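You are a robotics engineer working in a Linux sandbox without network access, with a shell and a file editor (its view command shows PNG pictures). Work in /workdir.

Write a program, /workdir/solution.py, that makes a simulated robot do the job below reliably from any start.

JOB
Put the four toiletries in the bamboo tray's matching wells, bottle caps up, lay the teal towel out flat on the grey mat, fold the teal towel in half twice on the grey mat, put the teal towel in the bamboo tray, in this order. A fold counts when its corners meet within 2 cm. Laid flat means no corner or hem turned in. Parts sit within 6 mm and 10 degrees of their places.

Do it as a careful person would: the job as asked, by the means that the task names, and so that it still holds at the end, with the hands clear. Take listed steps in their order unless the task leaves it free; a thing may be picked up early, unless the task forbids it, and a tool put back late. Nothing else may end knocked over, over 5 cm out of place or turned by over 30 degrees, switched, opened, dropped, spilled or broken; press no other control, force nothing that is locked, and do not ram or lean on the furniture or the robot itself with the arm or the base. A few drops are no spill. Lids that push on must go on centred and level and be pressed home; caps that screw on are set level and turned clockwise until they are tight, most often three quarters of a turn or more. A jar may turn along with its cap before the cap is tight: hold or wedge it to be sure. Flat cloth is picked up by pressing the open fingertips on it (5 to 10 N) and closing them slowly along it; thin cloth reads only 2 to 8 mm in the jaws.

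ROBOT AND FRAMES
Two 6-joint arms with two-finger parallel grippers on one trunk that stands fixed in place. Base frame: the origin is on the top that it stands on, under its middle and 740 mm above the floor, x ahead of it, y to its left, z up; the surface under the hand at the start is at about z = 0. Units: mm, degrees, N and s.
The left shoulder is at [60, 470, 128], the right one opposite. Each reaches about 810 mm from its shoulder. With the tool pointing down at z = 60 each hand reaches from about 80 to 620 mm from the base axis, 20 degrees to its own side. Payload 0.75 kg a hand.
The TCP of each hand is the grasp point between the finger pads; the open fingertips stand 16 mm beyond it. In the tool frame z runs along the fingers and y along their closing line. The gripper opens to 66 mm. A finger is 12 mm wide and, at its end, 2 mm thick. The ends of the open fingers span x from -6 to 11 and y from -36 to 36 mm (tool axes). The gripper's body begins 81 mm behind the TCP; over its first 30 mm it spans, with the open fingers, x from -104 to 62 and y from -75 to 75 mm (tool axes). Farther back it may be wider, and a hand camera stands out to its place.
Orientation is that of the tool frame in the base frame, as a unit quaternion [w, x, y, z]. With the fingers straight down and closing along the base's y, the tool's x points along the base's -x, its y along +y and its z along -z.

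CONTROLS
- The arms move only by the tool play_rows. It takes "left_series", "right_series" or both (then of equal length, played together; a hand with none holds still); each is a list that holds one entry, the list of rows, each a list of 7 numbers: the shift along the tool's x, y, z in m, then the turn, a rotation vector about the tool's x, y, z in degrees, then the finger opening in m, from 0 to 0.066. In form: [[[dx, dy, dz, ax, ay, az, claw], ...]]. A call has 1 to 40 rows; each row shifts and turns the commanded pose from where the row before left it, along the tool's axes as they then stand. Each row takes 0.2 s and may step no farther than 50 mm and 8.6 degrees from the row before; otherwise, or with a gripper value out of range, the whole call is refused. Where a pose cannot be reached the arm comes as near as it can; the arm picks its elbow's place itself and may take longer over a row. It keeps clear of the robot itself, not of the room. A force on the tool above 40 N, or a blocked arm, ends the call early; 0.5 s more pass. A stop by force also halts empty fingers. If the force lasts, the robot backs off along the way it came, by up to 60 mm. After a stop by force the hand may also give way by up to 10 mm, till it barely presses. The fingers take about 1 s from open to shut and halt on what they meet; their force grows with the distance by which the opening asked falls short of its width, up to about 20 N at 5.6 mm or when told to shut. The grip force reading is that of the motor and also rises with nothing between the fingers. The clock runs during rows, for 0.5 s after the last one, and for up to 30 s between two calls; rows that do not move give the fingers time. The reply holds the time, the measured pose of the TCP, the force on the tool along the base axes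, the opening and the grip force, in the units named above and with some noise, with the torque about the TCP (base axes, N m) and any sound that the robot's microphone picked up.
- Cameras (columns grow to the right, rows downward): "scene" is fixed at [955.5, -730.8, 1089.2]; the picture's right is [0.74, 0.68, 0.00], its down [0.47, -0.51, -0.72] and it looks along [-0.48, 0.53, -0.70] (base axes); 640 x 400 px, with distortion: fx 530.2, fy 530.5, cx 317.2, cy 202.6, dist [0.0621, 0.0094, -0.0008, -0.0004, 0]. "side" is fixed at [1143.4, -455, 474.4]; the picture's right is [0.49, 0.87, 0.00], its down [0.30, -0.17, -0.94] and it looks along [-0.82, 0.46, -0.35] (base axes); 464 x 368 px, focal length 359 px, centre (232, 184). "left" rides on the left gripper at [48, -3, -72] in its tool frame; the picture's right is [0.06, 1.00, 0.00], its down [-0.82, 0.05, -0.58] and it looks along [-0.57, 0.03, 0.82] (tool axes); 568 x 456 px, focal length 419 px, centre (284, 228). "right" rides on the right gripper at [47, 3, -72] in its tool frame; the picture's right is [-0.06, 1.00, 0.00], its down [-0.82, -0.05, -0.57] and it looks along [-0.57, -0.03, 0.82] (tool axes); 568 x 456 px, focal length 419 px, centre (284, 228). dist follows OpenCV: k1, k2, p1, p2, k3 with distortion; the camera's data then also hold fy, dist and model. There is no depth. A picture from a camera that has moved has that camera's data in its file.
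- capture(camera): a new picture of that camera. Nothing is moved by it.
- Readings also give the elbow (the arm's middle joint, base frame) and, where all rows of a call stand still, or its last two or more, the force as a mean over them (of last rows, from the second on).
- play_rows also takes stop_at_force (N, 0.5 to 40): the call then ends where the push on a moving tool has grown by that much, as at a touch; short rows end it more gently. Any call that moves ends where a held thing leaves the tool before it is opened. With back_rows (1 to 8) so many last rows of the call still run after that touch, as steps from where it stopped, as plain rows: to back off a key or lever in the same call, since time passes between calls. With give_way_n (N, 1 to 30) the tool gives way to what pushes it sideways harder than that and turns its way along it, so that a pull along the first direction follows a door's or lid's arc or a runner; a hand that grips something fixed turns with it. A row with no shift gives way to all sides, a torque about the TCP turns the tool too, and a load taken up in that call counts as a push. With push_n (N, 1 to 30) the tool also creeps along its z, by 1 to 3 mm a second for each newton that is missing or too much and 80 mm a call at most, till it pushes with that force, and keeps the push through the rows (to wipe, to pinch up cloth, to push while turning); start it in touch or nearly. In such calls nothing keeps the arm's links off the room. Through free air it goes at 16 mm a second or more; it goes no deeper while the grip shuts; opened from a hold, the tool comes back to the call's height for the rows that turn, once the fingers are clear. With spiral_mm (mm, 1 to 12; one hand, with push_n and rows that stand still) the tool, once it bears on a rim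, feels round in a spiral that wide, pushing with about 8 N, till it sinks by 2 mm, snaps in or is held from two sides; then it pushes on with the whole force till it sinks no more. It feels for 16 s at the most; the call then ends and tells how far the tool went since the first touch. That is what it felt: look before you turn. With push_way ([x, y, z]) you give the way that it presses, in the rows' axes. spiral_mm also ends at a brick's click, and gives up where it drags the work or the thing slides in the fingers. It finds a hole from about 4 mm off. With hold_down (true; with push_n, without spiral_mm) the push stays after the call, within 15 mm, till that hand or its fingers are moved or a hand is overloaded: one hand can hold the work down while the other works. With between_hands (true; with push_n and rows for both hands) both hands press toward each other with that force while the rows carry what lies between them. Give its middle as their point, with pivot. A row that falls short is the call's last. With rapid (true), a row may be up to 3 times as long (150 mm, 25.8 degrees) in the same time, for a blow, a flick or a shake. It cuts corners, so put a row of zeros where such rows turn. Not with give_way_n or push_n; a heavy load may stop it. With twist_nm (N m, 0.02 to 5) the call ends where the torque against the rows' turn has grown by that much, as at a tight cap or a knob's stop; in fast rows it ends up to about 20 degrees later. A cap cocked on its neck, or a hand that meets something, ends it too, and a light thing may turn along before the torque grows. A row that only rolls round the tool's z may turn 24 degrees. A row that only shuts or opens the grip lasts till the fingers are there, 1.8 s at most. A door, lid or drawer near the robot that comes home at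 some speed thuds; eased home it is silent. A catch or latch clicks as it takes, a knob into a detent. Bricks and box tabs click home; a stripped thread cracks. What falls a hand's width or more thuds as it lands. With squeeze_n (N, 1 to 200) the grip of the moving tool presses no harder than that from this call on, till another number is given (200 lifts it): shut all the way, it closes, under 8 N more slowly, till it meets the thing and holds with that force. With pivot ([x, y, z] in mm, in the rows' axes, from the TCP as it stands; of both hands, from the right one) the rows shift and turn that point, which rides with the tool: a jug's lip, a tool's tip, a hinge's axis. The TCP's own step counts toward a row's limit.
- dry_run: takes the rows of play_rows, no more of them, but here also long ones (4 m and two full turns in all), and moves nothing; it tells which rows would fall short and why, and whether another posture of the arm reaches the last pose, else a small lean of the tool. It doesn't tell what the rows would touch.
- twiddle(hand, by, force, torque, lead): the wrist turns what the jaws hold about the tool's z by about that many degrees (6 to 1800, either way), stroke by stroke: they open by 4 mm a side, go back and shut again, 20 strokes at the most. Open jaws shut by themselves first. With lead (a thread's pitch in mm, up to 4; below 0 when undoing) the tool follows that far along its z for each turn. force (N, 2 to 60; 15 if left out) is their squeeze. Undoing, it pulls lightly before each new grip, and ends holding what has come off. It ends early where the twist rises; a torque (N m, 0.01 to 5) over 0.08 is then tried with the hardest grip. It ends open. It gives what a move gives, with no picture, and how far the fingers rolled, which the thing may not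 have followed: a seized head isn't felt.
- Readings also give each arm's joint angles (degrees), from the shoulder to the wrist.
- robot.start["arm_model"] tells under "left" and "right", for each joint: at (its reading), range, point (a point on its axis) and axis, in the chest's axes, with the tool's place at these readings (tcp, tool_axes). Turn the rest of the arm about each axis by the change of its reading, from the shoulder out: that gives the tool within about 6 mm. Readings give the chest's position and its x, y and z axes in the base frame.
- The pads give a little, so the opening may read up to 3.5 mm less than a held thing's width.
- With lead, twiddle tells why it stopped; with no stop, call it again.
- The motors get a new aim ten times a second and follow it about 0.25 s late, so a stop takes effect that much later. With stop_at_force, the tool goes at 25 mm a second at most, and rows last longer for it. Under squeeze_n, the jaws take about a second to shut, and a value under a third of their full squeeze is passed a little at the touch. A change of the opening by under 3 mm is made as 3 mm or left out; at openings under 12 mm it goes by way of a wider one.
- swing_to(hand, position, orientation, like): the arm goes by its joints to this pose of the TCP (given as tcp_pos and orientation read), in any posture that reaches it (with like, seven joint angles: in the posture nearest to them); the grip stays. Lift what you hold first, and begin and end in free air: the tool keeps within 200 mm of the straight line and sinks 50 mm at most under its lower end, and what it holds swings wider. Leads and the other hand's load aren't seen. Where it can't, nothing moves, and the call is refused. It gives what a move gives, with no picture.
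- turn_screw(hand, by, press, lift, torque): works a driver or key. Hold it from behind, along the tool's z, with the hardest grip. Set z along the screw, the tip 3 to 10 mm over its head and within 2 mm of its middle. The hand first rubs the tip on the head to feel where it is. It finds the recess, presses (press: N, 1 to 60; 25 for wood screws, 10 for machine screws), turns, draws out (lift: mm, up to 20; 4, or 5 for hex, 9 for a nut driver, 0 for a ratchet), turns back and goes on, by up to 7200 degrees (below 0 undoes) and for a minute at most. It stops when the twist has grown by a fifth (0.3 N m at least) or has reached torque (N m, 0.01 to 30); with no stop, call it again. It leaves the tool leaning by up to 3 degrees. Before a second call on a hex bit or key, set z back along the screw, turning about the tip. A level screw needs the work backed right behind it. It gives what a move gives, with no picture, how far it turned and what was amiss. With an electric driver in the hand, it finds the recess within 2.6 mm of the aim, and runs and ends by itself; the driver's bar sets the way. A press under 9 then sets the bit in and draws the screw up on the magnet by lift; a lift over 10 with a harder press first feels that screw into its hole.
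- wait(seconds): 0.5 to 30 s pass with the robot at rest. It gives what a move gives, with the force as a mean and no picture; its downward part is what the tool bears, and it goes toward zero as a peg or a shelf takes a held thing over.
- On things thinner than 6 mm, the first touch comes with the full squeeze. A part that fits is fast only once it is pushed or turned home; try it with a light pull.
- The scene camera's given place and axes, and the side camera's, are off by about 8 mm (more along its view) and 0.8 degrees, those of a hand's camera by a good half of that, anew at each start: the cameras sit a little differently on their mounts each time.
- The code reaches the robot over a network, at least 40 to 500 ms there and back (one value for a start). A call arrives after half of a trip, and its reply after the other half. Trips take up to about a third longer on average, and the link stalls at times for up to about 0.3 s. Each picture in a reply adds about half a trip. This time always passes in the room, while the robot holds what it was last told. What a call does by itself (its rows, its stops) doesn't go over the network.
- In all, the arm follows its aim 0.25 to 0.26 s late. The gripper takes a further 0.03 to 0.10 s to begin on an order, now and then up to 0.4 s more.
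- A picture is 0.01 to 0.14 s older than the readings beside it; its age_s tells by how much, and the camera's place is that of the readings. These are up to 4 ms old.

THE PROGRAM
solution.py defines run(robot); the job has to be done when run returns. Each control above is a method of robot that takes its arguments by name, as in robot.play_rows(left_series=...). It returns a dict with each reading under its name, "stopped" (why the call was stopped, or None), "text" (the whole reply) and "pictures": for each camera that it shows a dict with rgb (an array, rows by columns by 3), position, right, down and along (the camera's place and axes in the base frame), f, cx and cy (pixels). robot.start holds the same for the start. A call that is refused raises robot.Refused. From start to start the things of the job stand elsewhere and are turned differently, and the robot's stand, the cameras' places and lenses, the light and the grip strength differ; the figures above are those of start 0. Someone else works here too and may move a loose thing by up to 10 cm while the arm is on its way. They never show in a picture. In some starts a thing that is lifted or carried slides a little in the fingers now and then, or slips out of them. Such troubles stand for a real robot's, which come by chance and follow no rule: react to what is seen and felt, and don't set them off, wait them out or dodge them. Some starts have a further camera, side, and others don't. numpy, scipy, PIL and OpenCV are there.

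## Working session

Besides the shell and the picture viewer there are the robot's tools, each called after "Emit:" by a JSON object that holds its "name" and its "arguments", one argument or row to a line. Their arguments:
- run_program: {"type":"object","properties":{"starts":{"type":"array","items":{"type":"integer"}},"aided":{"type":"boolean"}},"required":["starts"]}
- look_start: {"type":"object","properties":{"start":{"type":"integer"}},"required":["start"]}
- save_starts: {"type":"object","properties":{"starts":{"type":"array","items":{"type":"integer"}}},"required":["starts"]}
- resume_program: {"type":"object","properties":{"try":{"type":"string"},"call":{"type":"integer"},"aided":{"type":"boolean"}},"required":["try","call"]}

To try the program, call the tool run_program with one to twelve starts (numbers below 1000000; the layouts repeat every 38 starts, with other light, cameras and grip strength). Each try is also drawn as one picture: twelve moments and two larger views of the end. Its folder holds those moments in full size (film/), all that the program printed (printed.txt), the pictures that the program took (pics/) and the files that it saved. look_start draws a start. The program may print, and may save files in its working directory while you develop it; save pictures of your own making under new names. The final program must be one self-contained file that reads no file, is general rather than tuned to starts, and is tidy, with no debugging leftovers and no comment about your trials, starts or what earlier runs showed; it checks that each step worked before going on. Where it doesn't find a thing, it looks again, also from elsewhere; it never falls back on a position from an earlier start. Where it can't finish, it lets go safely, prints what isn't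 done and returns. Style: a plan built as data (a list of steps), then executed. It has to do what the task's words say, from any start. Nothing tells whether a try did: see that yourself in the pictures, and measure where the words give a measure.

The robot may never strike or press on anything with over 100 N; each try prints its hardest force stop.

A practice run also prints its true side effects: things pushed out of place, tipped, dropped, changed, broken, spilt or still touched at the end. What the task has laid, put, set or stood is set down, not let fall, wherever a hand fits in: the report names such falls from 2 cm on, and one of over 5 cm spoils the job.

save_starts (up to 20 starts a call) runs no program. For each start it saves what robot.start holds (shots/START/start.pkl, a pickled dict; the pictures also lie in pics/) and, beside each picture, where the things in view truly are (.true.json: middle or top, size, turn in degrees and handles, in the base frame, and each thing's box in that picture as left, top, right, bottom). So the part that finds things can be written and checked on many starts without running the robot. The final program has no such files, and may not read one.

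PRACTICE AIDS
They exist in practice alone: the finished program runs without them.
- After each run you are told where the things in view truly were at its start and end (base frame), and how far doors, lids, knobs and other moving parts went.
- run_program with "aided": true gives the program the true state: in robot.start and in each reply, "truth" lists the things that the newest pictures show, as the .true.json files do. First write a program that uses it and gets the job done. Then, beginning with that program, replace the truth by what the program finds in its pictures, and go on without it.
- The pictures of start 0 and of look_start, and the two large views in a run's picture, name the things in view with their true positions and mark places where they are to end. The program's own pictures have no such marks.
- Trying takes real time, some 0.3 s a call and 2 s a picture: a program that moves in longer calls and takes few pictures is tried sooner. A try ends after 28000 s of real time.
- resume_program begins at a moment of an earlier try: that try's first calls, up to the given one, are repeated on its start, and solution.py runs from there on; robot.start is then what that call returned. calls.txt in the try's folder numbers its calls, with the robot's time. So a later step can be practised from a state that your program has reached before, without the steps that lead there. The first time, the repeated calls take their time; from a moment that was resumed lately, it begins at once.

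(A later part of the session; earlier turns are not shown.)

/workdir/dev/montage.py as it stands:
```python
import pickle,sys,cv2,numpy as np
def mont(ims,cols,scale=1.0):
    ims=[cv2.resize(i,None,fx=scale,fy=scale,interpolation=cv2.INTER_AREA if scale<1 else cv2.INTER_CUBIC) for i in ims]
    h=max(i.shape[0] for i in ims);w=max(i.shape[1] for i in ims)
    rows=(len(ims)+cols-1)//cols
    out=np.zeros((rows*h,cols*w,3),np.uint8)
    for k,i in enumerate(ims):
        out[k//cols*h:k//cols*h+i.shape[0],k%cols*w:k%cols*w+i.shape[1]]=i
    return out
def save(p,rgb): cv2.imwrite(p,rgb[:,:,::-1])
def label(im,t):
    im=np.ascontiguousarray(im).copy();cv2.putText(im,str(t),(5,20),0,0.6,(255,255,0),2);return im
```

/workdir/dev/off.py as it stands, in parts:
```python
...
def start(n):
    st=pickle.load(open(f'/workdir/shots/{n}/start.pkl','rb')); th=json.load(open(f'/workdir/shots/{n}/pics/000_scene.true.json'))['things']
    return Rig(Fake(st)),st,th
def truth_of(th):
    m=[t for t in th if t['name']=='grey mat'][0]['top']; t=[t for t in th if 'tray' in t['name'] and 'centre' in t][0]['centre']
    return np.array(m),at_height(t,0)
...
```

```bash
cd /workdir && cat src/10_head.py src/20_arm.py
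```

```text
"""Packs a bamboo tray: four toiletries go into their wells, then a towel is laid flat, folded twice and put in.

Lengths are in mm. Angles given as plain numbers are in degrees; joint vectors are in radians.
Poses are 4 x 4 matrices in the base frame unless their name says otherwise.
"""
import itertools
from dataclasses import dataclass

import cv2
import numpy as np
from scipy import ndimage
from scipy.optimize import least_squares, minimize
from scipy.spatial.transform import Rotation

HANDS = ("left", "right")
UP = np.array([0.0, 0.0, 1.0])


class Failed(Exception):
    """A step could not be done."""


# ---------------------------------------------------------------- geometry

def spin(axis, angle):
    """Rotation by an angle in radians about axis 0, 1 or 2."""
    c, s = np.cos(angle), np.sin(angle)
    i, j = (axis + 1) % 3, (axis + 2) % 3
    matrix = np.eye(3)
    matrix[i, i], matrix[i, j], matrix[j, i], matrix[j, j] = c, -s, s, c
    return matrix


def turn(degrees):
    """Rotation matrix of a rotation vector."""
    return cv2.Rodrigues(np.radians(np.asarray(degrees, float)))[0]


def turn_of(matrix):
    """Rotation vector of a rotation matrix."""
    return np.degrees(Rotation.from_matrix(matrix).as_rotvec())


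def pose(rotation, position):
    matrix = np.eye(4)
    matrix[:3, :3], matrix[:3, 3] = rotation, position
    return matrix


def inverse(frame):
    return pose(frame[:3, :3].T, -frame[:3, :3].T @ frame[:3, 3])


def nudge(six):
    """Pose of a shift and a rotation vector."""
    return pose(turn(six[3:6]), six[:3])


def flat_pose(x, y, yaw):
    return pose(spin(2, np.radians(yaw)), [x, y, 0.0])


def shifted(frame, by):
    return pose(frame[:3, :3], frame[:3, 3] + by)


def carry(frame, points):
    """Points given in a frame, in that frame's parent."""
    return np.asarray(points, float) @ frame[:3, :3].T + frame[:3, 3]


def blend(a, b, share):
    return pose(a[:3, :3] @ turn(share * turn_of(a[:3, :3].T @ b[:3, :3])), a[:3, 3] + share * (b[:3, 3] - a[:3, 3]))


def length(vector):
    return np.linalg.norm(vector, axis=-1)


def unit(vector):
    return vector / np.maximum(length(vector), 1e-9)[..., None]


def heading(vector):
    return np.degrees(np.arctan2(vector[1], vector[0]))


def along(degrees):
    """Level unit vector with this heading."""
    return np.array([np.cos(np.radians(degrees)), np.sin(np.radians(degrees)), 0.0])


def wrapped(degrees, period=360.0):
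    return (degrees + period / 2) % period - period / 2


def at_height(point, z):
    return np.array([point[0], point[1], z], float)


def pointing(yaw=0.0, lean=0.0, toward=None):
    """Tool rotation: fingers down and turned by yaw, then leant so that they point toward a heading."""
    axis = along((yaw if toward is None else toward) - 90.0)
    return turn(lean * axis) @ spin(2, np.radians(yaw)) @ np.diag([-1.0, 1.0, -1.0])


# ---------------------------------------------------------------- arms

UPPER_ARM = np.array([59.55, 0.0, 300.0])
FOREARM = 300.0
WRIST_TO_TCP = 199.75
FINGER_TIP = 16.0
OPEN = 66.0
JOINT_RANGE = np.radians([[-120, 120], [-30, 68], [6, 170], [-120, 120], [8, 124], [-171, 171]])
ROW_TIME = 0.2
STIFFNESS = np.array([300.0, 300.0, 280.0, 70.0, 70.0, 70.0])  # N m per radian
TIP = pose(np.eye(3), [4.0, 0.0, FINGER_TIP])  # the middle between the fingertips, in the tool frame


class Arm:
    """Kinematics of one arm, with the errors of its readings and the lag of its soft joints."""

    def __init__(self, hand, start):
        self.hand = hand
        self.sense = -1.0 if hand == "left" else 1.0
        self.shoulder = np.add(start["arm_model"][hand]["point"][1], start["chest position"]).round()
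        self.errors = np.zeros(18)  # joint zeros, then shift and turn of the camera's mount and of the arm's foot
        self.take(start)
        self.command, self.push = self.joints.copy(), 0.0
        self.opening = min(self.gap, OPEN)
        self.given_mount = inverse(self.read_pose) @ given_camera_pose(start["pictures"][hand])

    def take(self, reply):
        w, x, y, z = reply[self.hand + "_orientation"]
        self.read_pose = pose(Rotation.from_quat([x, y, z, w]).as_matrix(), reply[self.hand + "_tcp_pos"])
        self.gap = reply[self.hand + "_finger_gap"]
        coarse = np.radians(np.delete(reply[self.hand + "_joint angles"], 2))
        fine = self.read_inverse(self.read_pose)
        self.joints = fine if fine is not None and np.abs(fine - coarse).max() < 0.01 else coarse

    def links(self, joints):
        """Elbow, wrist and tool pose as the motors would read them."""
        upper = spin(2, self.sense * joints[0]) @ spin(1, joints[1])
        fore = upper @ spin(1, joints[2])
        tool = fore @ spin(2, self.sense * joints[3]) @ spin(1, joints[4]) @ spin(2, self.sense * joints[5])
        elbow = self.shoulder + upper @ UPPER_ARM
        wrist = elbow + fore[:, 2] * FOREARM
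        return elbow, wrist, pose(tool, wrist + tool[:, 2] * WRIST_TO_TCP)

    def read_inverse(self, tool):
        """Joints, elbow up, at which the motors read this pose; None if it is too far."""
        wrist = tool[:3, 3] - tool[:3, 2] * WRIST_TO_TCP - self.shoulder
        upper, span = length(UPPER_ARM), length(wrist)
        cosine = (span ** 2 - upper ** 2 - FOREARM ** 2) / (2 * upper * FOREARM)
        if abs(cosine) > 1:
            return None
        bend, crank, swivel = np.arccos(cosine), np.arctan2(UPPER_ARM[0], UPPER_ARM[2]), np.arctan2(wrist[1], wrist[0])
        raised = np.arccos(wrist[2] / span) - np.arctan2(FOREARM * np.sin(bend), upper + FOREARM * cosine)
        rest = (spin(2, swivel) @ spin(1, raised + bend)).T @ tool[:3, :3]
        return np.array([self.sense * swivel, raised - crank, bend + crank, self.sense * np.arctan2(rest[1, 2], rest[0, 2]),
                         np.arccos(np.clip(rest[2, 2], -1, 1)), self.sense * np.arctan2(rest[2, 1], -rest[2, 0])])

    def foot(self, errors):
        pivot = pose(np.eye(3), at_height(self.shoulder, 0))
        return pivot @ nudge(errors[12:]) @ inverse(pivot)

    def true_pose(self, joints, errors=None):
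        errors = self.errors if errors is None else errors
        return self.foot(errors) @ self.links(joints + np.radians(errors[:6]))[2]

    def mount(self, errors=None):
        """The camera's pose in the tool frame."""
        return self.given_mount @ nudge((self.errors if errors is None else errors)[6:12])

    @property
    def pose(self):
        return self.true_pose(self.joints)

    @property
    def tip(self):
        return self.pose @ TIP

    def solve(self, tool):
        """Readings at which the tool truly has this pose; None if the arm cannot take it."""
        joints = self.read_inverse(inverse(self.foot(self.errors)) @ tool)
        if joints is None:
            return None
        joints = joints - np.radians(self.errors[:6])
        inside = np.all(joints > JOINT_RANGE[:, 0]) and np.all(joints < JOINT_RANGE[:, 1])
        return joints if inside and joints[2] > np.radians(22) else None

    def reaching(self, position, rotation, spare=4):
        """The pose at a position with this rotation, leant away from the shoulder as little as the arm needs."""
        axis = along(heading(np.subtract(position, self.shoulder)) - 90.0)
        for lean in range(0, 91, 2):
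            if all(self.solve(pose(turn((lean - less) * axis) @ rotation, position)) is not None for less in (0, spare)):
                return pose(turn(lean * axis) @ rotation, position)
        raise Failed(f"the {self.hand} hand cannot reach {np.round(position)}")

    def track(self, poses):
        """Readings along a way through poses: the fingertips go straight where they can, the tool turns as the joints do."""
        track = [self.joints]
        for tool in poses:
            first, last = track[-1], self.solve(tool)
            if last is None:
                raise Failed(f"the {self.hand} hand cannot reach {tool[:3, 3].round()}")
            shares = np.linspace(0, 1, 13)[1:]
            curved = [first + share * (last - first) for share in shares]
            start, end = (self.true_pose(first) @ TIP)[:3, 3], (tool @ TIP)[:3, 3]
            straight = [self.solve(pose(self.true_pose(joints)[:3, :3], start + share * (end - start)) @ inverse(TIP))
                        for share, joints in zip(shares, curved)]
            track += straight if all(joints is not None and np.abs(joints - other).max() < 0.6
                                     for joints, other in zip(straight, curved)) else curved
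        return np.array(track)

    def softness(self, joints):
        """How far weight pulls each joint from its command, and how far friction lets it lag."""
        out = length((self.links(joints)[1] - self.shoulder)[:2])
        return np.radians([[0, 0.00235 * out, 0.47, 0, 0, 0], [0.14, 0.2 + 0.0014 * out, 0.48, 0.15, 0.28, 0.17]])

    def flex(self, joints, push):
        """How far beyond its reading each joint has to be commanded for the fingertips to push down with a force."""
        def height(values):
            return carry(self.links(values)[2], TIP[:3, 3])[2]
        return np.array([height(joints) - height(joints + 1e-4 * axis) for axis in np.eye(6)]) * 10 * push / STIFFNESS

    def commands(self, path, push=0.0):
        """Joint commands that lead the soft joints, against weight and friction, along a path of readings."""
        sag, friction = self.softness(self.joints)
        lead = np.clip(self.command - self.joints + sag - self.flex(self.joints, self.push), -friction, friction)
        if not self.push:
            self.command = self.joints - sag + lead  # in free air, any further lag is the command's and is made up for
        last, result = self.joints, []
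        for index, joints in enumerate(path):
            sag, friction = self.softness(joints)
            lead = np.clip(lead + 12 * (joints - last), -friction, friction)
            result.append(joints - sag + lead + (self.flex(joints, push) if push and index >= len(path) - 2 else 0))
            last = joints
        self.push = push
        return result

    def rows(self, commands, openings):
        poses = [self.links(joints)[2] for joints in [self.command] + commands]
        steps = [inverse(a) @ b for a, b in zip(poses, poses[1:])]
        return [[float(v) for v in (*step[:3, 3] / 1000, *turn_of(step[:3, :3]), opening / 1000)]
                for step, opening in zip(steps, openings)]


class Rig:
    """Moves the two arms in true coordinates and takes pictures."""

    def __init__(self, robot):
        self.robot = robot
        self.arms = {hand: Arm(hand, robot.start) for hand in HANDS}
        self.scene_error = np.zeros(6)

    def take(self, reply):
        for arm in self.arms.values():
            arm.take(reply)
        return reply

    def swing(self, hand, tool):
        """Goes to a pose through free air; afterwards the commanded pose is known exactly."""
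        arm = self.arms[hand]
        joints = arm.solve(tool)
        if joints is None:
            raise Failed(f"the {hand} hand cannot reach {tool[:3, 3].round()}")
        command = joints - arm.softness(joints)[0]
        aim = arm.links(command)[2]
        x, y, z, w = Rotation.from_matrix(aim[:3, :3]).as_quat().tolist()
        reply = self.take(self.robot.swing_to(hand=hand, position=aim[:3, 3].tolist(), orientation=[w, x, y, z],
                                              like=np.insert(np.degrees(command), 2, 0.0).tolist()))
        arm.command = arm.joints.copy() if reply["stopped"] else command

    def move(self, ways, speed=200.0, openings=None, rest=0, push=0.0, **options):
        """Takes each hand through its poses (as many for each), in step; returns why it stopped, or None."""
        tracks = {hand: self.arms[hand].track(way if isinstance(way, list) else [way]) for hand, way in ways.items()}
        tools = [[self.arms[hand].links(joints)[2] for joints in track] for hand, track in tracks.items()]
        times = np.max([[max(length(b[:3, 3] - a[:3, 3]) / speed, length(turn_of(a[:3, :3].T @ b[:3, :3])) / 34, 1e-6)
                         for a, b in zip(series, series[1:])] for series in tools], axis=0)
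        times = np.r_[0, np.cumsum(times)]
        count = int(np.ceil(times[-1] / ROW_TIME + 1.2))
        pace = np.minimum(1, np.minimum(np.arange(count) + 1.0, count - np.arange(count) - 0.4) / 2)
        marks = np.r_[np.cumsum(pace) / pace.sum(), np.ones(rest)] * times[-1]
        paths = {hand: np.column_stack([np.interp(marks, times, column) for column in track.T]) for hand, track in tracks.items()}
        return self.play({hand: self.arms[hand].commands(path, push) for hand, path in paths.items()}, openings, **options)

    def press(self, hands, push):
        """Bears down with a force on what the fingertips touch."""
        self.play({hand: self.arms[hand].commands([self.arms[hand].joints] * 2, push) for hand in hands})

    def play(self, commands, openings=None, **options):
        rows = {}
        for hand, series in commands.items():
            arm = self.arms[hand]
            final = (openings or {}).get(hand, arm.opening)
            rows[hand] = arm.rows(series, np.linspace(arm.opening, final, len(series) + 1)[1:])
            arm.opening = final
        count = len(next(iter(rows.values())))
        for part in np.array_split(np.arange(count), int(np.ceil(count / 40))):
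            series = {hand + "_series": [[rows[hand][i] for i in part]] for hand in rows}
            reply = self.take(self.robot.play_rows(**series, **options))
            for hand in rows:
                arm = self.arms[hand]
                arm.command = arm.joints.copy() if reply["stopped"] else commands[hand][part[-1]]
            if reply["stopped"]:
                return reply["stopped"]
        return None

    def grip(self, openings, seconds=0.2, **options):
        """Works the fingers while the arms stand still."""
        count = max(1, round(seconds / ROW_TIME))
        return self.play({hand: [self.arms[hand].command] * count for hand in openings}, openings, **options)

    def settle(self, goals, within=0.8, tries=4):
        """Creeps up to poses until the readings agree with them."""
        for _ in range(tries):
            off = {hand: goal for hand, goal in goals.items() if length(self.arms[hand].pose[:3, 3] - goal[:3, 3]) > within}
            if not off:
                return
            self.move(off, speed=30)

    def look(self, camera):
        return View(self, camera, self.robot.capture(camera=camera)["pictures"][camera])
```

```bash
cd /workdir && cat src/30_view.py src/40_survey.py
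```

```text
# ---------------------------------------------------------------- pictures

FINGER_PIECES = [np.array([[x, y, z] for z, xs, ys in piece for x in xs for y in ys], float) for piece in (
    [(16, (-2, 10), (0, 2)), (-24, (-8, 19), (0, 14)), (-52, (-13, 24), (0, 24))],
    [(-42, (-30, 24), (2, 45)), (-60, (-60, 24), (2, 45))])]


def given_camera_pose(picture):
    axes = np.column_stack([picture["right"], picture["down"], picture["along"]])
    return pose(Rotation.from_matrix(axes).as_matrix(), picture["position"])


def sample(image, pixels, order=1):
    return ndimage.map_coordinates(image, [pixels[..., 1], pixels[..., 0]], order=order, mode="nearest")


class View:
    """A picture without lens distortion, its colour measures and the way to its camera's true pose."""

    def __init__(self, rig, camera, picture):
        self.rig, self.camera = rig, camera
        self.arm = rig.arms.get(camera)
        self.given_pose = given_camera_pose(picture)
        self.focal = np.array([picture["f"], picture.get("fy", picture["f"])])
        self.centre = np.array([picture["cx"], picture["cy"]]) - 0.5
        rgb = np.asarray(picture["rgb"], np.float32)
        if "dist" in picture:
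            lens = np.array([[self.focal[0], 0, self.centre[0]], [0, self.focal[1], self.centre[1]], [0, 0, 1]])
            rgb = cv2.undistort(rgb, lens, np.asarray(picture["dist"], float))
        self.rgb = cv2.GaussianBlur(rgb, (0, 0), 0.7)
        red, green, blue = np.moveaxis(self.rgb, 2, 0)
        self.light = self.rgb.mean(axis=2)
        self.yellow = ((red + green) / 2 - blue) / (self.light + 10)
        self.red = (red - green) / (self.light + 10)
        self.size = np.array(self.light.shape[::-1])
        if self.arm:
            self.joints, self.gap = self.arm.joints.copy(), self.arm.gap

    def pose_with(self, errors):
        if self.arm:
            return self.arm.true_pose(self.joints, errors) @ self.arm.mount(errors)
        return self.given_pose @ nudge(errors)

    @property
    def pose(self):
        return self.pose_with(self.arm.errors if self.arm else self.rig.scene_error)

    def project(self, points, camera=None):
        local = carry(inverse(self.pose if camera is None else camera), points)
        return local[..., :2] / np.maximum(local[..., 2:], 1.0) * self.focal + self.centre

    def ground(self, pixels, z=0.0):
        """Where the rays of pixels meet the level z."""
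        camera = self.pose
        flat = (np.asarray(pixels, float) - self.centre) / self.focal
        rays = np.concatenate([flat, np.ones_like(flat[..., :1])], axis=-1) @ camera[:3, :3].T
        return camera[:3, 3] + rays * ((z - camera[2, 3]) / np.minimum(rays[..., 2:], -1e-3))

    def inside(self, pixels, margin=2):
        return np.all((pixels >= margin) & (pixels <= self.size - 1 - margin), axis=-1)

    def top_view(self, image, low, high, step, z=0.0):
        """A measure of this picture laid out on a level grid: rows run along x, columns along y; nan where unseen."""
        x, y = np.meshgrid(np.arange(low[0], high[0], step), np.arange(low[1], high[1], step), indexing="ij")
        pixels = self.project(np.stack([x, y, np.full_like(x, z, float)], axis=-1))
        return np.where(self.inside(pixels), sample(image, pixels), np.nan)

    def hand_mask(self):
        """True where the camera's own fingers hide the room."""
        mask = np.zeros(self.light.shape, np.uint8)
        if self.arm:
            for side, piece in itertools.product((-1, 1), FINGER_PIECES):
                corners = self.project((piece + [0, self.gap / 2, 0]) * [1, side, 1], self.arm.mount())
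                cv2.fillConvexPoly(mask, cv2.convexHull(np.clip(corners, -5000, 5000).round().astype(np.int32)), 1)
        return cv2.dilate(mask, np.ones((9, 9))) > 0

    def find_edges(self, edges, camera, reach, test, hidden=None):
        """Seeks each edge point across its edge, up to reach pixels away, where test(inner, outer) holds.

        Gives the indices of the points found, their pixels and the edges' normals in the picture.
        """
        pixels = self.project(edges.points, camera)
        tangents = self.project(edges.points + 0.5 * edges.tangents, camera) - pixels
        outward = self.project(edges.points + 0.5 * edges.outward, camera) - pixels
        normals = unit(tangents[:, ::-1] * [1, -1])
        normals *= np.where(np.sum(normals * outward, axis=1) < 0, -1, 1)[:, None]
        steps = np.arange(-reach - 3, reach + 3.01, 0.5)
        lines = pixels[:, None] + normals[:, None] * steps[None, :, None]
        usable = self.inside(lines, 1) & (carry(inverse(camera), edges.points)[:, 2:] > 20)
        if hidden is not None:
            usable &= sample(hidden.astype(np.uint8), lines, 0) == 0
        colours = np.stack([sample(image, lines) for image in (self.light, self.yellow, self.red)])
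        count = len(steps) - 12
        inner, outer = (Colour(*colours[:, :, first:first + count]) for first in (1, 11))
        slope = (colours[0, :, 7:7 + count] - colours[0, :, 5:5 + count]) * np.sign(outer.light - inner.light)
        strength = slope * (test(inner, outer) & usable[:, :count] & usable[:, 12:])
        index, best = np.arange(len(pixels)), np.clip(np.argmax(strength, axis=1), 1, count - 2)
        before, peak, after = (slope[index, best + k] for k in (-1, 0, 1))
        found = (strength[index, best] > 3) & (peak >= np.maximum(before, after))
        offset = steps[best + 6] + 0.25 * (before - after) / np.minimum(before - 2 * peak + after, -1e-6)
        return index[found], (pixels + normals * offset[:, None])[found], normals[found]


@dataclass
class Colour:
    light: np.ndarray
    yellow: np.ndarray
    red: np.ndarray


@dataclass
class Edges:
    """Points on the edges of a thing, each with its edge's direction and the way out."""
    points: np.ndarray
    tangents: np.ndarray
    outward: np.ndarray

    def __add__(self, other):
        return Edges(np.r_[self.points, other.points], np.r_[self.tangents, other.tangents], np.r_[self.outward, other.outward])

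    def moved(self, frame):
        return Edges(carry(frame, self.points), self.tangents @ frame[:3, :3].T, self.outward @ frame[:3, :3].T)


def straight_edge(start, end, outward, step):
    start, end = np.array(start, float), np.array(end, float)
    count = max(2, int(length(end - start) / step))
    points = start + (end - start) * ((np.arange(count) + 0.5) / count)[:, None]
    return Edges(points, np.tile(unit(end - start), (count, 1)), np.tile(np.array(outward, float), (count, 1)))


def rectangle_edges(centre, size, step):
    corners = np.add(centre, np.array([[-1, -1, 0], [1, -1, 0], [1, 1, 0], [-1, 1, 0]]) * [size[0] / 2, size[1] / 2, 0])
    sides = [straight_edge(a, b, np.cross(unit(b - a), UP), step) for a, b in zip(corners, np.roll(corners, -1, axis=0))]
    return sum(sides[1:], sides[0])


def circle_edges(centre, radius, count=24):
    outward = np.array([along(angle) for angle in np.arange(count) * 360 / count])
    return Edges(centre + radius * outward, np.cross(UP, outward), outward)


# ---------------------------------------------------------------- the mat, the tray and the arms' errors

MAT_SIZE = np.array([340.0, 470.0])
TRAY_HALF, TRAY_RIM, TRAY_FLOOR = 135.0, 24.0, 6.0
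TOWEL_BAY, TOWEL_BAY_SIZE = np.array([0.0, 31.0, TRAY_RIM]), (258.0, 196.0)
BOTTLE_WELLS = [np.array([-102.5, -101.4, TRAY_RIM]), np.array([-45.2, -101.4, TRAY_RIM])]
CARTON_WELL = np.array([8.7, -101.3, TRAY_RIM])
SOAP_WELL = np.array([84.0, -101.5, TRAY_RIM])
MAT_EDGES = rectangle_edges([0, 0, 0], MAT_SIZE, 6)
TRAY_EDGES = (circle_edges(BOTTLE_WELLS[0], 17) + circle_edges(BOTTLE_WELLS[1], 17) + rectangle_edges(CARTON_WELL, (23, 43), 4)
              + rectangle_edges(SOAP_WELL, (67, 50), 5) + rectangle_edges(TOWEL_BAY, TOWEL_BAY_SIZE, 8))
FINGER_EDGES = (straight_edge([0.5, 33, 16], [8, 33, 16], [0, 0, 1], 1.2) + straight_edge([-1.8, 33, 14], [-6.7, 33, -16], [-1, 0, 0], 3)
                + straight_edge([0.5, -33, 16], [8, -33, 16], [0, 0, 1], 1.2) + straight_edge([-1.8, -33, 14], [-6.7, -33, -16], [-1, 0, 0], 3))
ARM_SPREAD = np.array([1.5, 1, 1, 3, 2, 2] + [3, 3, 3, 0.5, 0.5, 0.5] + [4, 4, 2, 0.3, 0.3, 0.3])
SCENE_SPREAD = np.array([8, 8, 12, 0.8, 0.8, 0.8])
TABLE_AREA = (100, -800), (800, 800)


def mat_border(inner, outer):
    return (outer.yellow - inner.yellow > 0.22) & (inner.red > -0.3) & (inner.light > 0.3 * outer.light) & (outer.light > 1.2 * inner.light)


def well_border(inner, outer):
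    return (outer.yellow > 0.1) & (inner.yellow > 0.05) & (outer.light > 1.15 * inner.light)


def finger_border(inner, outer):
    return (inner.light < 60) & (outer.light > 1.6 * inner.light + 5)


def best_fit(view, measure, edges, z, yaws, width):
    """Place and yaw at which a measure rises the most from inside the edges to outside; also that mean rise."""
    step = 3.0
    top = view.top_view(measure, *TABLE_AREA, step, z)
    top = np.nan_to_num(top, nan=np.nanmedian(top)).astype(np.float32)
    half = int(length(edges.points[:, :2]).max() / step) + 5
    best = (-np.inf, None)
    for yaw in yaws:
        turned = edges.moved(flat_pose(0, 0, yaw))
        pattern = np.zeros((2 * half + 1, 2 * half + 1), np.float32)
        for sign in (-1, 1):
            cells = ((turned.points + sign * width * turned.outward)[:, :2] / step).round().astype(int) + half
            np.add.at(pattern, tuple(cells.T), sign / len(cells))
        score = cv2.filter2D(top, -1, pattern, borderType=cv2.BORDER_REPLICATE)
        cell = np.unravel_index(score.argmax(), score.shape)
        best = max(best, (score[cell], [*(TABLE_AREA[0] + step * np.array(cell)), yaw]), key=lambda pair: pair[0])
    return np.array(best[1], float), best[0]


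class Survey:
    """Finds the mat and the tray and, from their edges in all pictures together, the errors of arms and cameras."""

    def __init__(self, rig, scene):
        self.rig, self.views = rig, [scene]
        self.mat_place, mat_score = best_fit(scene, np.clip(scene.yellow, -0.15, 0.25), MAT_EDGES, 0, range(-20, 21, 2), 7)
        self.tray_place = np.zeros(3)
        self.adjust([8, 5, 3], with_tray=False)
        wood = np.log(scene.light + 5) * (scene.yellow > 0.1)
        shade = np.where(wood > 0, wood - ndimage.gaussian_filter(wood, 6) / np.maximum(ndimage.gaussian_filter((wood > 0) * 1.0, 6), 0.01), 0)
        self.tray_place, tray_score = best_fit(scene, np.clip(shade, -0.3, 0.3), TRAY_EDGES, TRAY_RIM, range(-180, 180, 3), 4)
        self.adjust([3, 2])
        self.scores = mat_score, tray_score

    @property
    def mat(self):
        return flat_pose(*self.mat_place)

    @property
    def tray(self):
        return flat_pose(*self.tray_place)

    def matches(self, view, reach, with_tray):
        """Edge points found in a view, as (frame's name, points in that frame, pixels, normals)."""
        camera, hidden = view.pose, view.hand_mask()
        found = []
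        for name, edges, frame, test in [("mat", MAT_EDGES, self.mat, mat_border), ("tray", TRAY_EDGES, self.tray, well_border)][:1 + with_tray]:
            index, pixels, normals = view.find_edges(edges.moved(frame), camera, reach, test, hidden)
            found.append((name, edges.points[index], pixels, normals))
        if view.arm and view.gap > OPEN - 0.5:
            index, pixels, normals = view.find_edges(FINGER_EDGES, view.arm.mount(), 1.5 * reach, finger_border)
            found.append(("fingers", FINGER_EDGES.points[index], pixels, normals))
        return found

    def adjust(self, reaches, with_tray=True):
        """Matches edges and fits all errors in turn, seeking the edges ever nearer to where they are expected."""
        arms = self.rig.arms
        spread = np.r_[ARM_SPREAD, ARM_SPREAD, SCENE_SPREAD, np.full(6, 1e3)]
        for reach in reaches:
            matched = [(view, self.matches(view, reach if view.arm or len(self.views) == 1 else 2, with_tray)) for view in self.views]

            def misfits(values):
                errors = {"left": values[:18], "right": values[18:36], "scene": values[36:42]}
                frames = {"mat": flat_pose(*values[42:45]), "tray": flat_pose(*values[45:])}
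                result = []
                for view, found in matched:
                    camera = view.pose_with(errors[view.camera])
                    for name, points, pixels, normals in found:
                        if name == "fingers":
                            shown = view.project(points, view.arm.mount(errors[view.camera]))
                        else:
                            shown = view.project(carry(frames[name], points), camera)
                        result.append(np.sum((shown - pixels) * normals, axis=1))
                return np.concatenate(result)

            values = np.r_[arms["left"].errors, arms["right"].errors, self.rig.scene_error, self.mat_place, self.tray_place]
            middle = np.r_[np.zeros(42), values[42:]]
            values, self.misfit, self.info = robust_fit(misfits, values, middle, spread, max(0.6, reach / 5))
            arms["left"].errors, arms["right"].errors, self.rig.scene_error, self.mat_place, self.tray_place = np.split(values, [18, 36, 42, 45])


def robust_fit(misfits, values, middle, spread, scale, rounds=2):
    """Gauss-Newton fit that discounts misfits beyond scale and holds the values near their middle."""
    for _ in range(rounds):
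        base = misfits(values)
        slopes = np.column_stack([(misfits(values + 0.01 * axis) - base) / 0.01 for axis in np.eye(len(values))])
        step = np.zeros(len(values))
        for _ in range(8):
            weights = 1 / (1 + ((base + slopes @ step) / scale) ** 2) / (2 * scale) ** 2
            information = slopes.T @ (slopes * weights[:, None]) + np.diag(spread ** -2.0)
            step = -np.linalg.solve(information, slopes.T @ (weights * base) + (values - middle) / spread ** 2)
        values = values + step
    return values, misfits(values), information



# Where the hands look from: x and y from the mat's middle, height, yaw and lean.
HIGH_VIEWS = [{"left": (-120, 270, 280, -20, -15), "right": (-90, -170, 290, -45, -25)},
              {"left": (-60, 340, 220, 60, -25), "right": (-60, -60, 220, 80, 10)}]
LOW_VIEWS = [{"left": (30, 230, 150, 90, 10), "right": (50, -240, 140, 90, 10)},
             {"left": (-170, 220, 140, 45, 10), "right": (-170, -140, 140, 90, -35)},
             {"left": (-170, 340, 140, -45, -35), "right": (-170, 40, 130, 45, 10)},
             {"left": (-60, 230, 140, -45, -15), "right": (-170, -140, 130, 0, 10)},
             {"left": (-170, 140, 130, -90, 10), "right": (-60, -160, 130, -45, 10)}]


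def survey_table(rig):
    """Looks at the mat and the tray from many sides, first from high up, and fits all errors to what is seen."""
    survey = Survey(rig, View(rig, "scene", rig.robot.start["pictures"]["scene"]))
    for views, reaches in ((HIGH_VIEWS, [60, 30, 15]), (LOW_VIEWS, [30, 15])):
        for both in views:
            rig.move({hand: pose(pointing(yaw, lean), survey.mat[:3, 3] + [x, y, z]) for hand, (x, y, z, yaw, lean) in both.items()}, rest=1)
            survey.views += [rig.look(hand) for hand in HANDS]
        survey.adjust(reaches, with_tray=False)
        survey.adjust([10, 5, 3, 3])
    return survey
```

```bash
cd /workdir && for f in dev/build.py dev/harness.py dev/cl.py dev/off.py dev/last.sh dev/pics.py dev/exp_f1.py dev/exp_f2.py; do echo "#### $f"; cat $f; done
```

```text
#### dev/build.py
import glob
def source(): return ''.join(open(f).read() for f in sorted(glob.glob('/workdir/src/*.py'))).rstrip('\n')+'\n'
if __name__=='__main__':
    import sys
    s=source()
    if len(sys.argv)>1:
        s+='\n\n'+open('/workdir/dev/harness.py').read()+'\n'+open('/workdir/dev/cl.py').read()+'\n'+open(sys.argv[1]).read()
    open('/workdir/solution.py','w').write(s); open('/workdir/dev/sol.py','w').write(source())
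    compile(s,'solution.py','exec')
#### dev/harness.py
import pickle as _pk, time as _tm, traceback as _tb
np.set_printoptions(precision=1,suppress=True,linewidth=200)
class Spy:
    def __init__(s,robot):
        s._r=robot; s.start=s.start0=robot.start; s.Refused=robot.Refused; s.n=0; s.truth=robot.start.get('truth'); s.t=0; s.t0=_tm.time()
        s.f=open('log.pkl','wb'); _pk.dump(('start',{},robot.start),s.f); s.dbg=open('dbg.txt','w'); s.rig=None
        globals()['SPY']=s
    def __getattr__(s,name):
        fn=getattr(s._r,name)
        def call(**kw):
            r=fn(**kw); s.n+=1; s.t=r.get('time_s',s.t); s.last=r
            if r.get('truth'): s.truth=r['truth']
            d={k:v for k,v in r.items() if k!='text'}
            if s.rig: d['state']=dict(errors={h:a.errors.copy() for h,a in s.rig.arms.items()},scene=s.rig.scene_error.copy(),cmd={h:a.command.copy() for h,a in s.rig.arms.items()})
            _pk.dump((name,kw,d),s.f); s.f.flush()
            if r['stopped']: dbg('STOP',r['stopped'])
            for k in r:
                if 'short' in k: dbg('SHORT',k,r[k])
            return r
        return call
    def thing(s,name): return [t for t in s.truth if t['name']==name]
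def dbg(*a):
    print(f'[{SPY.n} {SPY.t:.0f}s]',*a,file=SPY.dbg,flush=True)
def readlog(d):
    out=[]
    with open(d+'/log.pkl','rb') as f:
        while True:
            try: out.append(_pk.load(f))
            except EOFError: return out
def tw():
    t=SPY.thing('teal towel')
    return t[0] if t else None
def twc():
    t=tw(); return np.array(t['own_corners']) if t else None
def snap(g,cams=('scene',),note=''):
    vs=[g.look(c) for c in cams]; t=tw()
    dbg(note,'corners',t and t['own_corners'],'open',t and t.get('lies_open'),'top',t and t['top_z'])
    return vs
def st(g,h,note=''):
    a=g.arms[h]; r=SPY.last
    dbg(note,h,a.pose[:3,3],'gap',a.gap,'F',r.get(h+'_wrist_force'),'grip',r.get(h+'_grip_force'))
def keep(g,sv,name='state.pkl',**more):
    _pk.dump(dict(n=SPY.n,start=SPY.start0,errors={h:a.errors for h,a in g.arms.items()},scene=g.scene_error,cmd={h:a.command for h,a in g.arms.items()},opening={h:a.opening for h,a in g.arms.items()},mat=sv.mat_place,tray=sv.tray_place,more=more),open(name,'wb'))
    dbg('KEPT',name,'call',SPY.n)
class _R: pass
def restore(robot,path):
    d=_pk.load(open(path,'rb')); f=_R(); f.start=d['start']; g=Rig(f); g.robot=robot; robot.rig=g; robot.start0=d['start']; robot.n=d['n']
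    for h,a in g.arms.items(): a.errors=d['errors'][h]; a.command=d['cmd'][h]; a.opening=d['opening'][h]
    g.scene_error=d['scene']; g.take(robot.wait(seconds=0.5))
    sv=Survey.__new__(Survey); sv.rig=g; sv.views=[]; sv.mat_place=d['mat']; sv.tray_place=d['tray']
    return g,sv,d['more']
#### dev/cl.py
def tool_at(g,h,p,R,spare=4):
    a=g.arms[h]
    axis = along(heading(np.subtract(p, a.shoulder)) - 90.0)
    for lean in sorted(range(-60,100,2),key=abs):
        Ts=[pose(turn((lean-l)*axis)@R,p)@inverse(TIP) for l in (0,spare,-spare)]
        qs=[a.solve(T) for T in Ts]
        if all(q is not None and abs(q[3])<np.radians(85) for q in qs): return Ts[0]
    raise Failed(f'{h} {p}')
def pinch_rot(g,h,p,yaw,lean0=0,both=True):
    a=g.arms[h]; best=None
    for yw in (yaw,yaw+180)[:1+both]:
        for lean in range(-50,51,2):
            R=pointing(yw,lean); qs=[a.solve(pose(R,p+[0,0,dz])@inverse(TIP)) for dz in (-5,45)]
            if any(q is None for q in qs): continue
            c=abs(lean-lean0*(1 if yw==yaw else -1))+0.05*abs(np.degrees(qs[0][5]-qs[0][0]))+max(0,50-np.degrees(qs[1][2]))*0.7
            if best is None or c<best[0]: best=(c,R,wrapped(yw),lean)
    dbg('pinch rot',h,p,best[2:])
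    return best[1]
def shut(g,hands,step=8.0,push=7):
    for k in range(5):
        for h in hands: g.arms[h].opening=min(g.arms[h].opening if k==0 else 66,g.arms[h].gap)
        o=max(g.arms[h].opening for h in hands); n=int(round((o-12)/step))
        s=g.grip({h:min(12,g.arms[h].opening) for h in hands},0.2*n) if n>0 else None
        s=s or g.grip({h:0 for h in hands})
        if not s: return
        for h in hands: g.arms[h].opening=min(66,g.arms[h].gap)
        if max(g.arms[h].gap for h in hands)>9: g.press(hands,push)
def pinch(g,spots,opening=50,push=7,pics=(),high=90,step=8.0):
    T={h:pose(R,p)@inverse(TIP) for h,(p,R) in spots.items()}
    g.move({h:[tool_at(g,h,at_height(p,max(high,p[2]+60)),R),tool_at(g,h,p+[0,0,35],R,0),shifted(T[h],[0,0,14])] for h,(p,R) in spots.items()},openings={h:(opening[h] if isinstance(opening,dict) else opening) for h in T})
    todo=list(T)
    for attempt in range(3):
        g.move({h:T[h] for h in todo},speed=40,push=push,rest=1)
        g.press(todo,push)
        for h in todo: st(g,h,'press'); dbg('off',g.arms[h].pose[:3,3]-T[h][:3,3])
        if pics: snap(g,pics)
        shut(g,todo,step)
        for h in todo: st(g,h,'shut')
        g.move({h:shifted(T[h],[0,0,20]) for h in todo},speed=60)
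        for h in todo: st(g,h,'lift')
        todo=[h for h in todo if g.arms[h].gap<2 or g.arms[h].opening>0]
        if not todo: return
        dbg('RETRY',todo); g.grip({h:(opening[h] if isinstance(opening,dict) else opening) for h in todo})
    raise Failed('pinch')
def go(g,ways,speed=120,**k):
    g.move({h:[tool_at(g,h,np.array(p,float),R) for p,R in w] for h,w in ways.items()},speed=speed,**k)
def release(g,hands,opening=40,up=60):
    g.grip({h:opening for h in hands},0.6)
    go(g,{h:[(g.arms[h].tip[:3,3]+[0,0,up],g.arms[h].pose[:3,:3])] for h in hands},speed=80)
def park(g,M,hands=HANDS):
    P={'left':M+[-130,300,200],'right':M+[-130,-330,200]}
    go(g,{h:[(P[h],pointing(0,0))] for h in hands},speed=200)
def bis(C,i,j=None,k=None):
    return unit(unit(at_height(C[(i+1)%4]-C[i],0))+unit(at_height(C[(i-1)%4]-C[i],0)))
def rot_for(g,h,p,yaw,lean0=0): return pinch_rot(g,h,p,yaw,lean0,both=False)
def overview(g,M,note=''):
    go(g,{'left':[(M+[-60,280,260],pointing(0,0))],'right':[(M+[-60,-300,260],pointing(0,0))]},speed=200,rest=1)
    return snap(g,('scene','side'),note)
#### dev/off.py
import sys,pickle,json,glob;sys.path.insert(0,'/workdir/dev')
import sol
from sol import *
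from montage import mont,save,label
np.set_printoptions(precision=2,suppress=True,linewidth=200)
class Fake:
    def __init__(s,st): s.start=st
def start(n):
    st=pickle.load(open(f'/workdir/shots/{n}/start.pkl','rb')); th=json.load(open(f'/workdir/shots/{n}/pics/000_scene.true.json'))['things']
    return Rig(Fake(st)),st,th
def truth_of(th):
    m=[t for t in th if t['name']=='grey mat'][0]['top']; t=[t for t in th if 'tray' in t['name'] and 'centre' in t][0]['centre']
    return np.array(m),at_height(t,0)
def readlog(d):
    out=[]
    with open(d+'/log.pkl','rb') as f:
        while True:
            try: out.append(pickle.load(f))
            except EOFError: return out
#### dev/last.sh
cd /workdir; d=$(ls runs | tail -1); echo $d; cat runs/$d/dbg.txt | grep -v -E "${4:-XXXX}" | cut -c1-260; tail -5 runs/$d/printed.txt | cut -c1-300; python3 dev/pics.py $d ${1:--12:} ${2:-4} ${3:-0.7}; date
#### dev/pics.py
import sys,glob,cv2
sys.path.insert(0,'/workdir/dev')
from montage import *
d=sys.argv[1]; d=d if '/' in d else '/workdir/runs/'+d
fs=sorted(glob.glob(d+'/pics/*.png'),key=lambda f:int(f.split('/')[-1].split('_')[0]))
fs=[f for f in fs if not f.split('/')[-1].startswith('000')]
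sel=sys.argv[2] if len(sys.argv)>2 else ':'
cols=int(sys.argv[3]) if len(sys.argv)>3 else 3
sc=float(sys.argv[4]) if len(sys.argv)>4 else 0.75
print(len(fs))
fs=eval('fs[%s]'%sel) if ':' in sel else [fs[int(i)] for i in sel.split(',')]
save('/workdir/view/a.png',mont([label(cv2.imread(f)[:,:,::-1],f.split('/')[-1][:-4]) for f in fs],cols,sc))
#### dev/exp_f1.py
def run(robot):
    robot=Spy(robot); g,sv,_=restore(robot,'/workdir/runs/016_start0/flat.pkl'); M=sv.mat[:3,3]
    snap(g); C=twc(); S={}; P={'left':(1,0,2,15,44),'right':(2,3,1,10,40)}
    for h,(i,j,k,c,o) in P.items():
        u=unit(at_height(C[j]-C[i],0)); v=unit(at_height(C[k]-C[i],0))
        p=at_height(C[i]+u*c+v*18,1); S[h]=(p,rot_for(g,h,p,heading(v)))
    pinch(g,S,opening={h:P[h][4] for h in P}); snap(g,('left','right'))
    C=twc(); ways={}
    for h,(i,j,k,c,o) in P.items():
        u=unit(at_height(C[i]-C[j],0)); v=unit(at_height(C[3-j]-C[j],0))
        a=g.arms[h].tip[:3,3]; b=C[j]+u*(c+o/2-8)+v*18; R=S[h][1]
        ways[h]=[(at_height(a+(b-a)*s,z),turn([0,-20*s,0])@R) for s,z in ((0.15,65),(0.5,95),(0.8,65),(1,22))]
    go(g,{h:w[:3] for h,w in ways.items()},speed=100,rest=1); snap(g,('side','left','right'))
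    go(g,{h:w[3:] for h,w in ways.items()},speed=60,rest=1); snap(g,('side','left','right'))
    for h in HANDS: st(g,h)
    keep(g,sv,'foldheld.pkl')
    g.grip({h:40 for h in HANDS},0.4); snap(g,('left','right'))
    go(g,{h:[(g.arms[h].tip[:3,3]+[-15,0,35],g.arms[h].pose[:3,:3])] for h in HANDS},speed=60);  snap(g,('left','right'))
    go(g,{h:[(g.arms[h].tip[:3,3]+[0,0,80],g.arms[h].pose[:3,:3])] for h in HANDS},speed=100)
    snap(g,('scene','side'))
    keep(g,sv)
#### dev/exp_f2.py
def run(robot):
    robot=Spy(robot); g,sv,_=restore(robot,'/workdir/runs/018_start0/state.pkl'); M=sv.mat[:3,3]
    go(g,{'left':[([250,330,200],pointing(-45,0))]},speed=200)
    snap(g); C=twc(); h='right'; c,o=17,48
    v=unit(at_height(C[0]-C[3],0)); u=np.cross(v,UP)   # v along strip, u to far side
    p=at_height(C[3]+u*66+v*c,3); R0=pointing(heading(u)); R=turn(7*u)@R0
    pinch(g,{h:(p,R)},opening=o); snap(g,('right',))
    a=g.arms[h].tip[:3,3]; a=at_height(a-v*110,25)
    go(g,{h:[(a,R)]},speed=80,rest=1); snap(g,('scene',))
    C=twc(); b=(C[0]+C[1])/2+u*66-v*(c+o/2-8)
    way=[(at_height(a+(b-a)*s,z),turn((7-20*s)*u)@R0) for s,z in ((0.1,80),(0.3,135),(0.5,150),(0.7,125),(0.87,75),(1,30))]
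    go(g,{h:way[:5]},speed=100,rest=1); snap(g,('side','right'))
    go(g,{h:way[5:]},speed=60,rest=1); snap(g,('side','right')); st(g,h)
    keep(g,sv,'foldheld.pkl')
    g.grip({h:44},0.4); snap(g,('right',))
    go(g,{h:[(g.arms[h].tip[:3,3]+v*18+[0,0,35],g.arms[h].pose[:3,:3])]},speed=60)
    go(g,{h:[(g.arms[h].tip[:3,3]+[0,-60,100],g.arms[h].pose[:3,:3]),([300,-330,200],pointing(0))]},speed=150)
    snap(g,('scene','side'))
    keep(g,sv,'folded.pkl')
    h='left'; C=twc(); c,o=22,60; E=C.mean(0)
    p=at_height(E+u*66-v*c,5); R=turn(-9*u)@R0
    pinch(g,{h:(p,R)},opening=o,pics=('left',)); snap(g,('left',))
    B=carry(sv.tray,[0,31,0]); R1=pointing(90)
    a=g.arms[h].tip[:3,3]
    go(g,{h:[(a-v*40+[0,0,110],R0),(a-v*90+[0,0,270],R0),(B+[100,-60,290],R1),(B+[112,0,220],R1)]},speed=100,rest=3); snap(g,('side','scene'))
    keep(g,sv,'hang.pkl')
    go(g,{h:[(B+[105,0,178],R1),(B+[-20,0,65],turn([0,-15,0])@R1),(B+[-68,0,32],turn([0,-20,0])@R1)]},speed=70,rest=1); snap(g,('left','side','scene'))
    g.grip({h:50},0.4); snap(g,('left',))
    go(g,{h:[(g.arms[h].tip[:3,3]+[-15,0,35],g.arms[h].pose[:3,:3]),(B+[0,-40,200],pointing(90,-15))]},speed=80); snap(g,('left','scene'))
    keep(g,sv)
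```

View /workdir/start0/pics/000_scene.png

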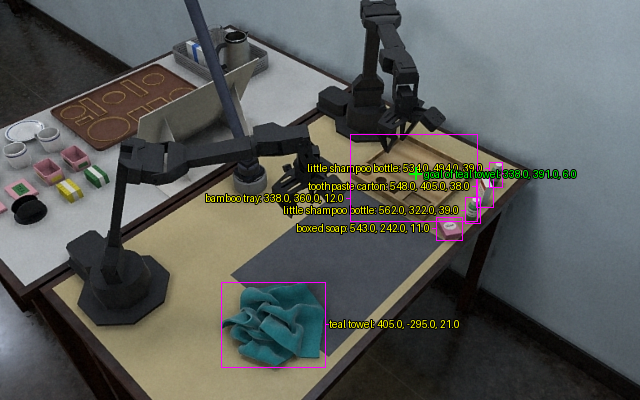

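```bash
cd /workdir && python3 - <<'E'
import sys; sys.path.insert(0,'dev')
from off import *
g,st,th=start(0)
for t in th: print(t)
print()
for n in range(38):
    g,st,th=start(n); M,T=truth_of(th)
    s=f'{n:2d} M{M[:2].round()} T{(T-M)[:2].round()} '
    for t in th:
        if any(k in t['name'] for k in ('soap','carton','bottle')):
            c=np.array(t.get('centre',t.get('middle',[0,0,0]))); s+=f"{t['name'].split()[-1][:3]}{(c-T)[:2].round().astype(int)}/{t.get('turn',t.get('yaw'))} "
    print(s, 'side' in st['pictures'])
E
```

```text
{'name': 'boxed soap', 'centre': [543.0, 242.0, 11.0], 'size': [46.0, 62.0, 22.0], 'yaw': 55.0, 'tilt': 0, 'foot_top_z': [0.0, 22.0], 'box': [436, 217, 462, 240]}
{'name': 'toothpaste carton', 'centre': [548.0, 405.0, 38.0], 'size': [40.0, 20.0, 75.0], 'yaw': -41.0, 'tilt': 0, 'foot_top_z': [0.0, 75.0], 'box': [476, 177, 493, 207]}
{'name': 'little shampoo bottle', 'centre': [562.0, 322.0, 39.0], 'size': [30.0, 30.0, 78.0], 'yaw': 7.0, 'tilt': 0, 'foot_top_z': [0.0, 78.0], 'box': [465, 197, 480, 223]}
{'name': 'little shampoo bottle', 'centre': [534.0, 494.0, 39.0], 'size': [30.0, 30.0, 78.0], 'yaw': 70.0, 'tilt': 0, 'foot_top_z': [0.0, 78.0], 'box': [489, 162, 502, 187]}
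{'name': 'teal towel', 'centre': [405.0, -295.0, 21.0], 'corners': [[330.0, -385.0, 16.0], [542.0, -282.0, 3.0], [382.0, -164.0, 3.0], [295.0, -271.0, 23.0]], 'top_z': 68.0, 'own_corners': [[426.0, -331.0, 3.0], [330.0, -385.0, 16.0], [382.0, -164.0, 3.0], [542.0, -282.0, 3.0]], 'lies_open': 0.33, 'box': [221, 282, 325, 367]}
{'name': 'grey mat', 'top': [385.0, -30.0, 0.0], 'size': [470.0, 340.0], 'yaw': 90.0}
{'name': 'bamboo tray', 'top': [338.0, 391.0, 6.0], 'size': [196.0, 258.0], 'yaw': 90.0}
{'name': 'bamboo tray', 'centre': [338.0, 360.0, 12.0], 'size': [270.0, 270.0, 24.0], 'yaw': 90.0, 'tilt': 0, 'foot_top_z': [0.0, 24.0], 'box': [350, 134, 477, 221]}

 0 M[385. -30.] T[-47. 390.] soa[ 205 -118]/55.0 car[210  45]/-41.0 bot[224 -38]/7.0 bot[196 134]/70.0  True
 1 M[385. -30.] T[-47. 390.] soa[188  96]/27.0 car[ 228 -156]/-102.0 bot[182 -86]/68.0 bot[ 83 213]/33.0  True
 2 M[385. -30.] T[-47. 390.] soa[ 191 -104]/83.0 car[211  25]/10.0 bot[ 19 196]/119.0 bot[202 102]/42.0  True
 3 M[385. -30.] T[-47. 390.] soa[ 198 -135]/174.0 car[178 -34]/-106.0 bot[146 202]/-95.0 bot[185 133]/-88.0  True
 4 M[435. -80.] T[-47. 390.] soa[185 -94]/-23.0 car[204 161]/156.0 bot[225  48]/-162.0 bot[172 -24]/9.0  True
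 5 M[435. -80.] T[-47. 390.] soa[ 227 -106]/178.0 car[221 122]/-91.0 bot[ 24 226]/-54.0 bot[199  21]/-168.0  True
 6 M[435. -80.] T[-47. 390.] soa[ 179 -111]/173.0 car[208  30]/-178.0 bot[ 27 197]/162.0 bot[208 173]/-140.0  True
 7 M[385.  20.] T[-47. 390.] soa[177 -91]/-174.0 car[ 236 -121]/-91.0 bot[189 -19]/71.0 bot[193  61]/-24.0  True
 8 M[435. -80.] T[-47. 390.] soa[ 203 -112]/161.0 car[171 -14]/75.0 bot[246 -30]/179.0 bot[166  56]/87.0  True
 9 M[385. -30.] T[-47. 390.] soa[ 199 -137]/-68.0 car[182  38]/166.0 bot[ 95 191]/-137.0 bot[219 105]/-144.0  True
10 M[385. -30.] T[-47. 390.] soa[180  42]/2.0 car[215 -67]/72.0 bot[128 169]/-1.0 bot[190 205]/-25.0  True
11 M[435. -80.] T[-47. 390.] soa[ 185 -116]/26.0 car[152 176]/141.0 bot[168 -17]/-102.0 bot[232  51]/45.0  True
12 M[385. -30.] T[-47. 390.] soa[184 -61]/-1.0 car[232   3]/164.0 bot[241  57]/-163.0 bot[171  25]/-173.0  True
13 M[385. -30.] T[-47. 390.] soa[ 217 -138]/-180.0 car[196 -52]/-19.0 bot[213  62]/-107.0 bot[223 132]/123.0  True
14 M[385. -30.] T[-47. 390.] soa[210 -97]/-179.0 car[174 -25]/-106.0 bot[231 -18]/-5.0 bot[202  61]/-162.0  True
15 M[385. -30.] T[-47. 390.] soa[ 220 -115]/129.0 car[197  17]/-65.0 bot[203 214]/-134.0 bot[213  93]/-52.0  True
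16 M[435. -30.] T[-47. 390.] soa[183 -72]/-166.0 car[209 102]/-74.0 bot[ 232 -183]/121.0 bot[173  23]/68.0  True
17 M[435. -80.] T[-47. 390.] soa[ 185 -144]/67.0 car[210  17]/-10.0 bot[205 120]/-84.0 bot[227 -49]/-2.0  True
18 M[435.  20.] T[-47. 390.] soa[202 -87]/-71.0 car[176 147]/-123.0 bot[180  14]/43.0 bot[239  11]/-91.0  True
19 M[385.  20.] T[-47. 390.] soa[ 200 -136]/-163.0 car[211  13]/-18.0 bot[221 150]/-107.0 bot[ 40 216]/42.0  True
20 M[435. -80.] T[-47. 390.] soa[ 181 -100]/-12.0 car[185 -20]/55.0 bot[203 107]/145.0 bot[173 173]/151.0  True
21 M[435. -30.] T[-47. 390.] soa[ 216 -131]/127.0 car[184 -47]/72.0 bot[120 200]/-158.0 bot[211 148]/91.0  True
22 M[385. -30.] T[-47. 390.] soa[205 -82]/-138.0 car[173 137]/-110.0 bot[104 222]/46.0 bot[200  -1]/-111.0  True
23 M[435. -80.] T[-47. 390.] soa[202 -77]/-174.0 car[211  22]/-179.0 bot[178 167]/104.0 bot[195  91]/-91.0  True
24 M[435. -80.] T[-47. 390.] soa[ 199 -106]/164.0 car[ 41 227]/144.0 bot[172 122]/-12.0 bot[188  22]/-89.0  True
25 M[435. -80.] T[-47. 390.] soa[177 -73]/-5.0 car[ 70 226]/-37.0 bot[240 -94]/138.0 bot[200  74]/-22.0  True
26 M[435. -80.] T[-47. 390.] soa[ 198 -142]/39.0 car[228 -40]/162.0 bot[218 167]/-22.0 bot[194  28]/-127.0  True
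27 M[435.  20.] T[-47. 390.] soa[ 211 -123]/-82.0 car[207  -1]/-36.0 bot[181  90]/177.0 bot[ 81 218]/161.0  True
28 M[385.  20.] T[-47. 390.] soa[192 -76]/-65.0 car[192 218]/-156.0 bot[174 107]/-173.0 bot[196  30]/144.0  True
29 M[435. -80.] T[-47. 390.] soa[ 183 -108]/-173.0 car[188 -31]/122.0 bot[ 94 195]/121.0 bot[191 161]/105.0  True
30 M[435. -80.] T[-47. 390.] soa[ 180 -105]/176.0 car[215 -15]/137.0 bot[161 208]/-135.0 bot[216  69]/-76.0  True
31 M[385.  20.] T[-47. 390.] soa[ 194 -107]/-136.0 car[188 148]/-31.0 bot[122 187]/-82.0 bot[193 -29]/8.0  True
32 M[435.  20.] T[-47. 390.] soa[189 -79]/141.0 car[243  43]/94.0 bot[195  38]/113.0 bot[187 136]/21.0  True
33 M[435.  20.] T[-47. 390.] soa[ 107 -207]/-13.0 car[190 191]/80.0 bot[ 225 -135]/-55.0 bot[204 120]/107.0  True
34 M[435. -30.] T[-47. 390.] soa[ 191 -141]/159.0 car[165 114]/-91.0 bot[200 203]/42.0 bot[244   1]/108.0  True
35 M[435. -80.] T[-47. 390.] soa[ 192 -144]/118.0 car[205  26]/122.0 bot[215 156]/-49.0 bot[206 -65]/-4.0  True
36 M[435.  20.] T[-47. 390.] soa[187 -72]/-165.0 car[181  67]/-50.0 bot[ 84 202]/63.0 bot[201 166]/53.0  True
37 M[435. -80.] T[-47. 390.] soa[194 -67]/155.0 car[196   9]/86.0 bot[207  87]/160.0 bot[216 181]/48.0  True
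```

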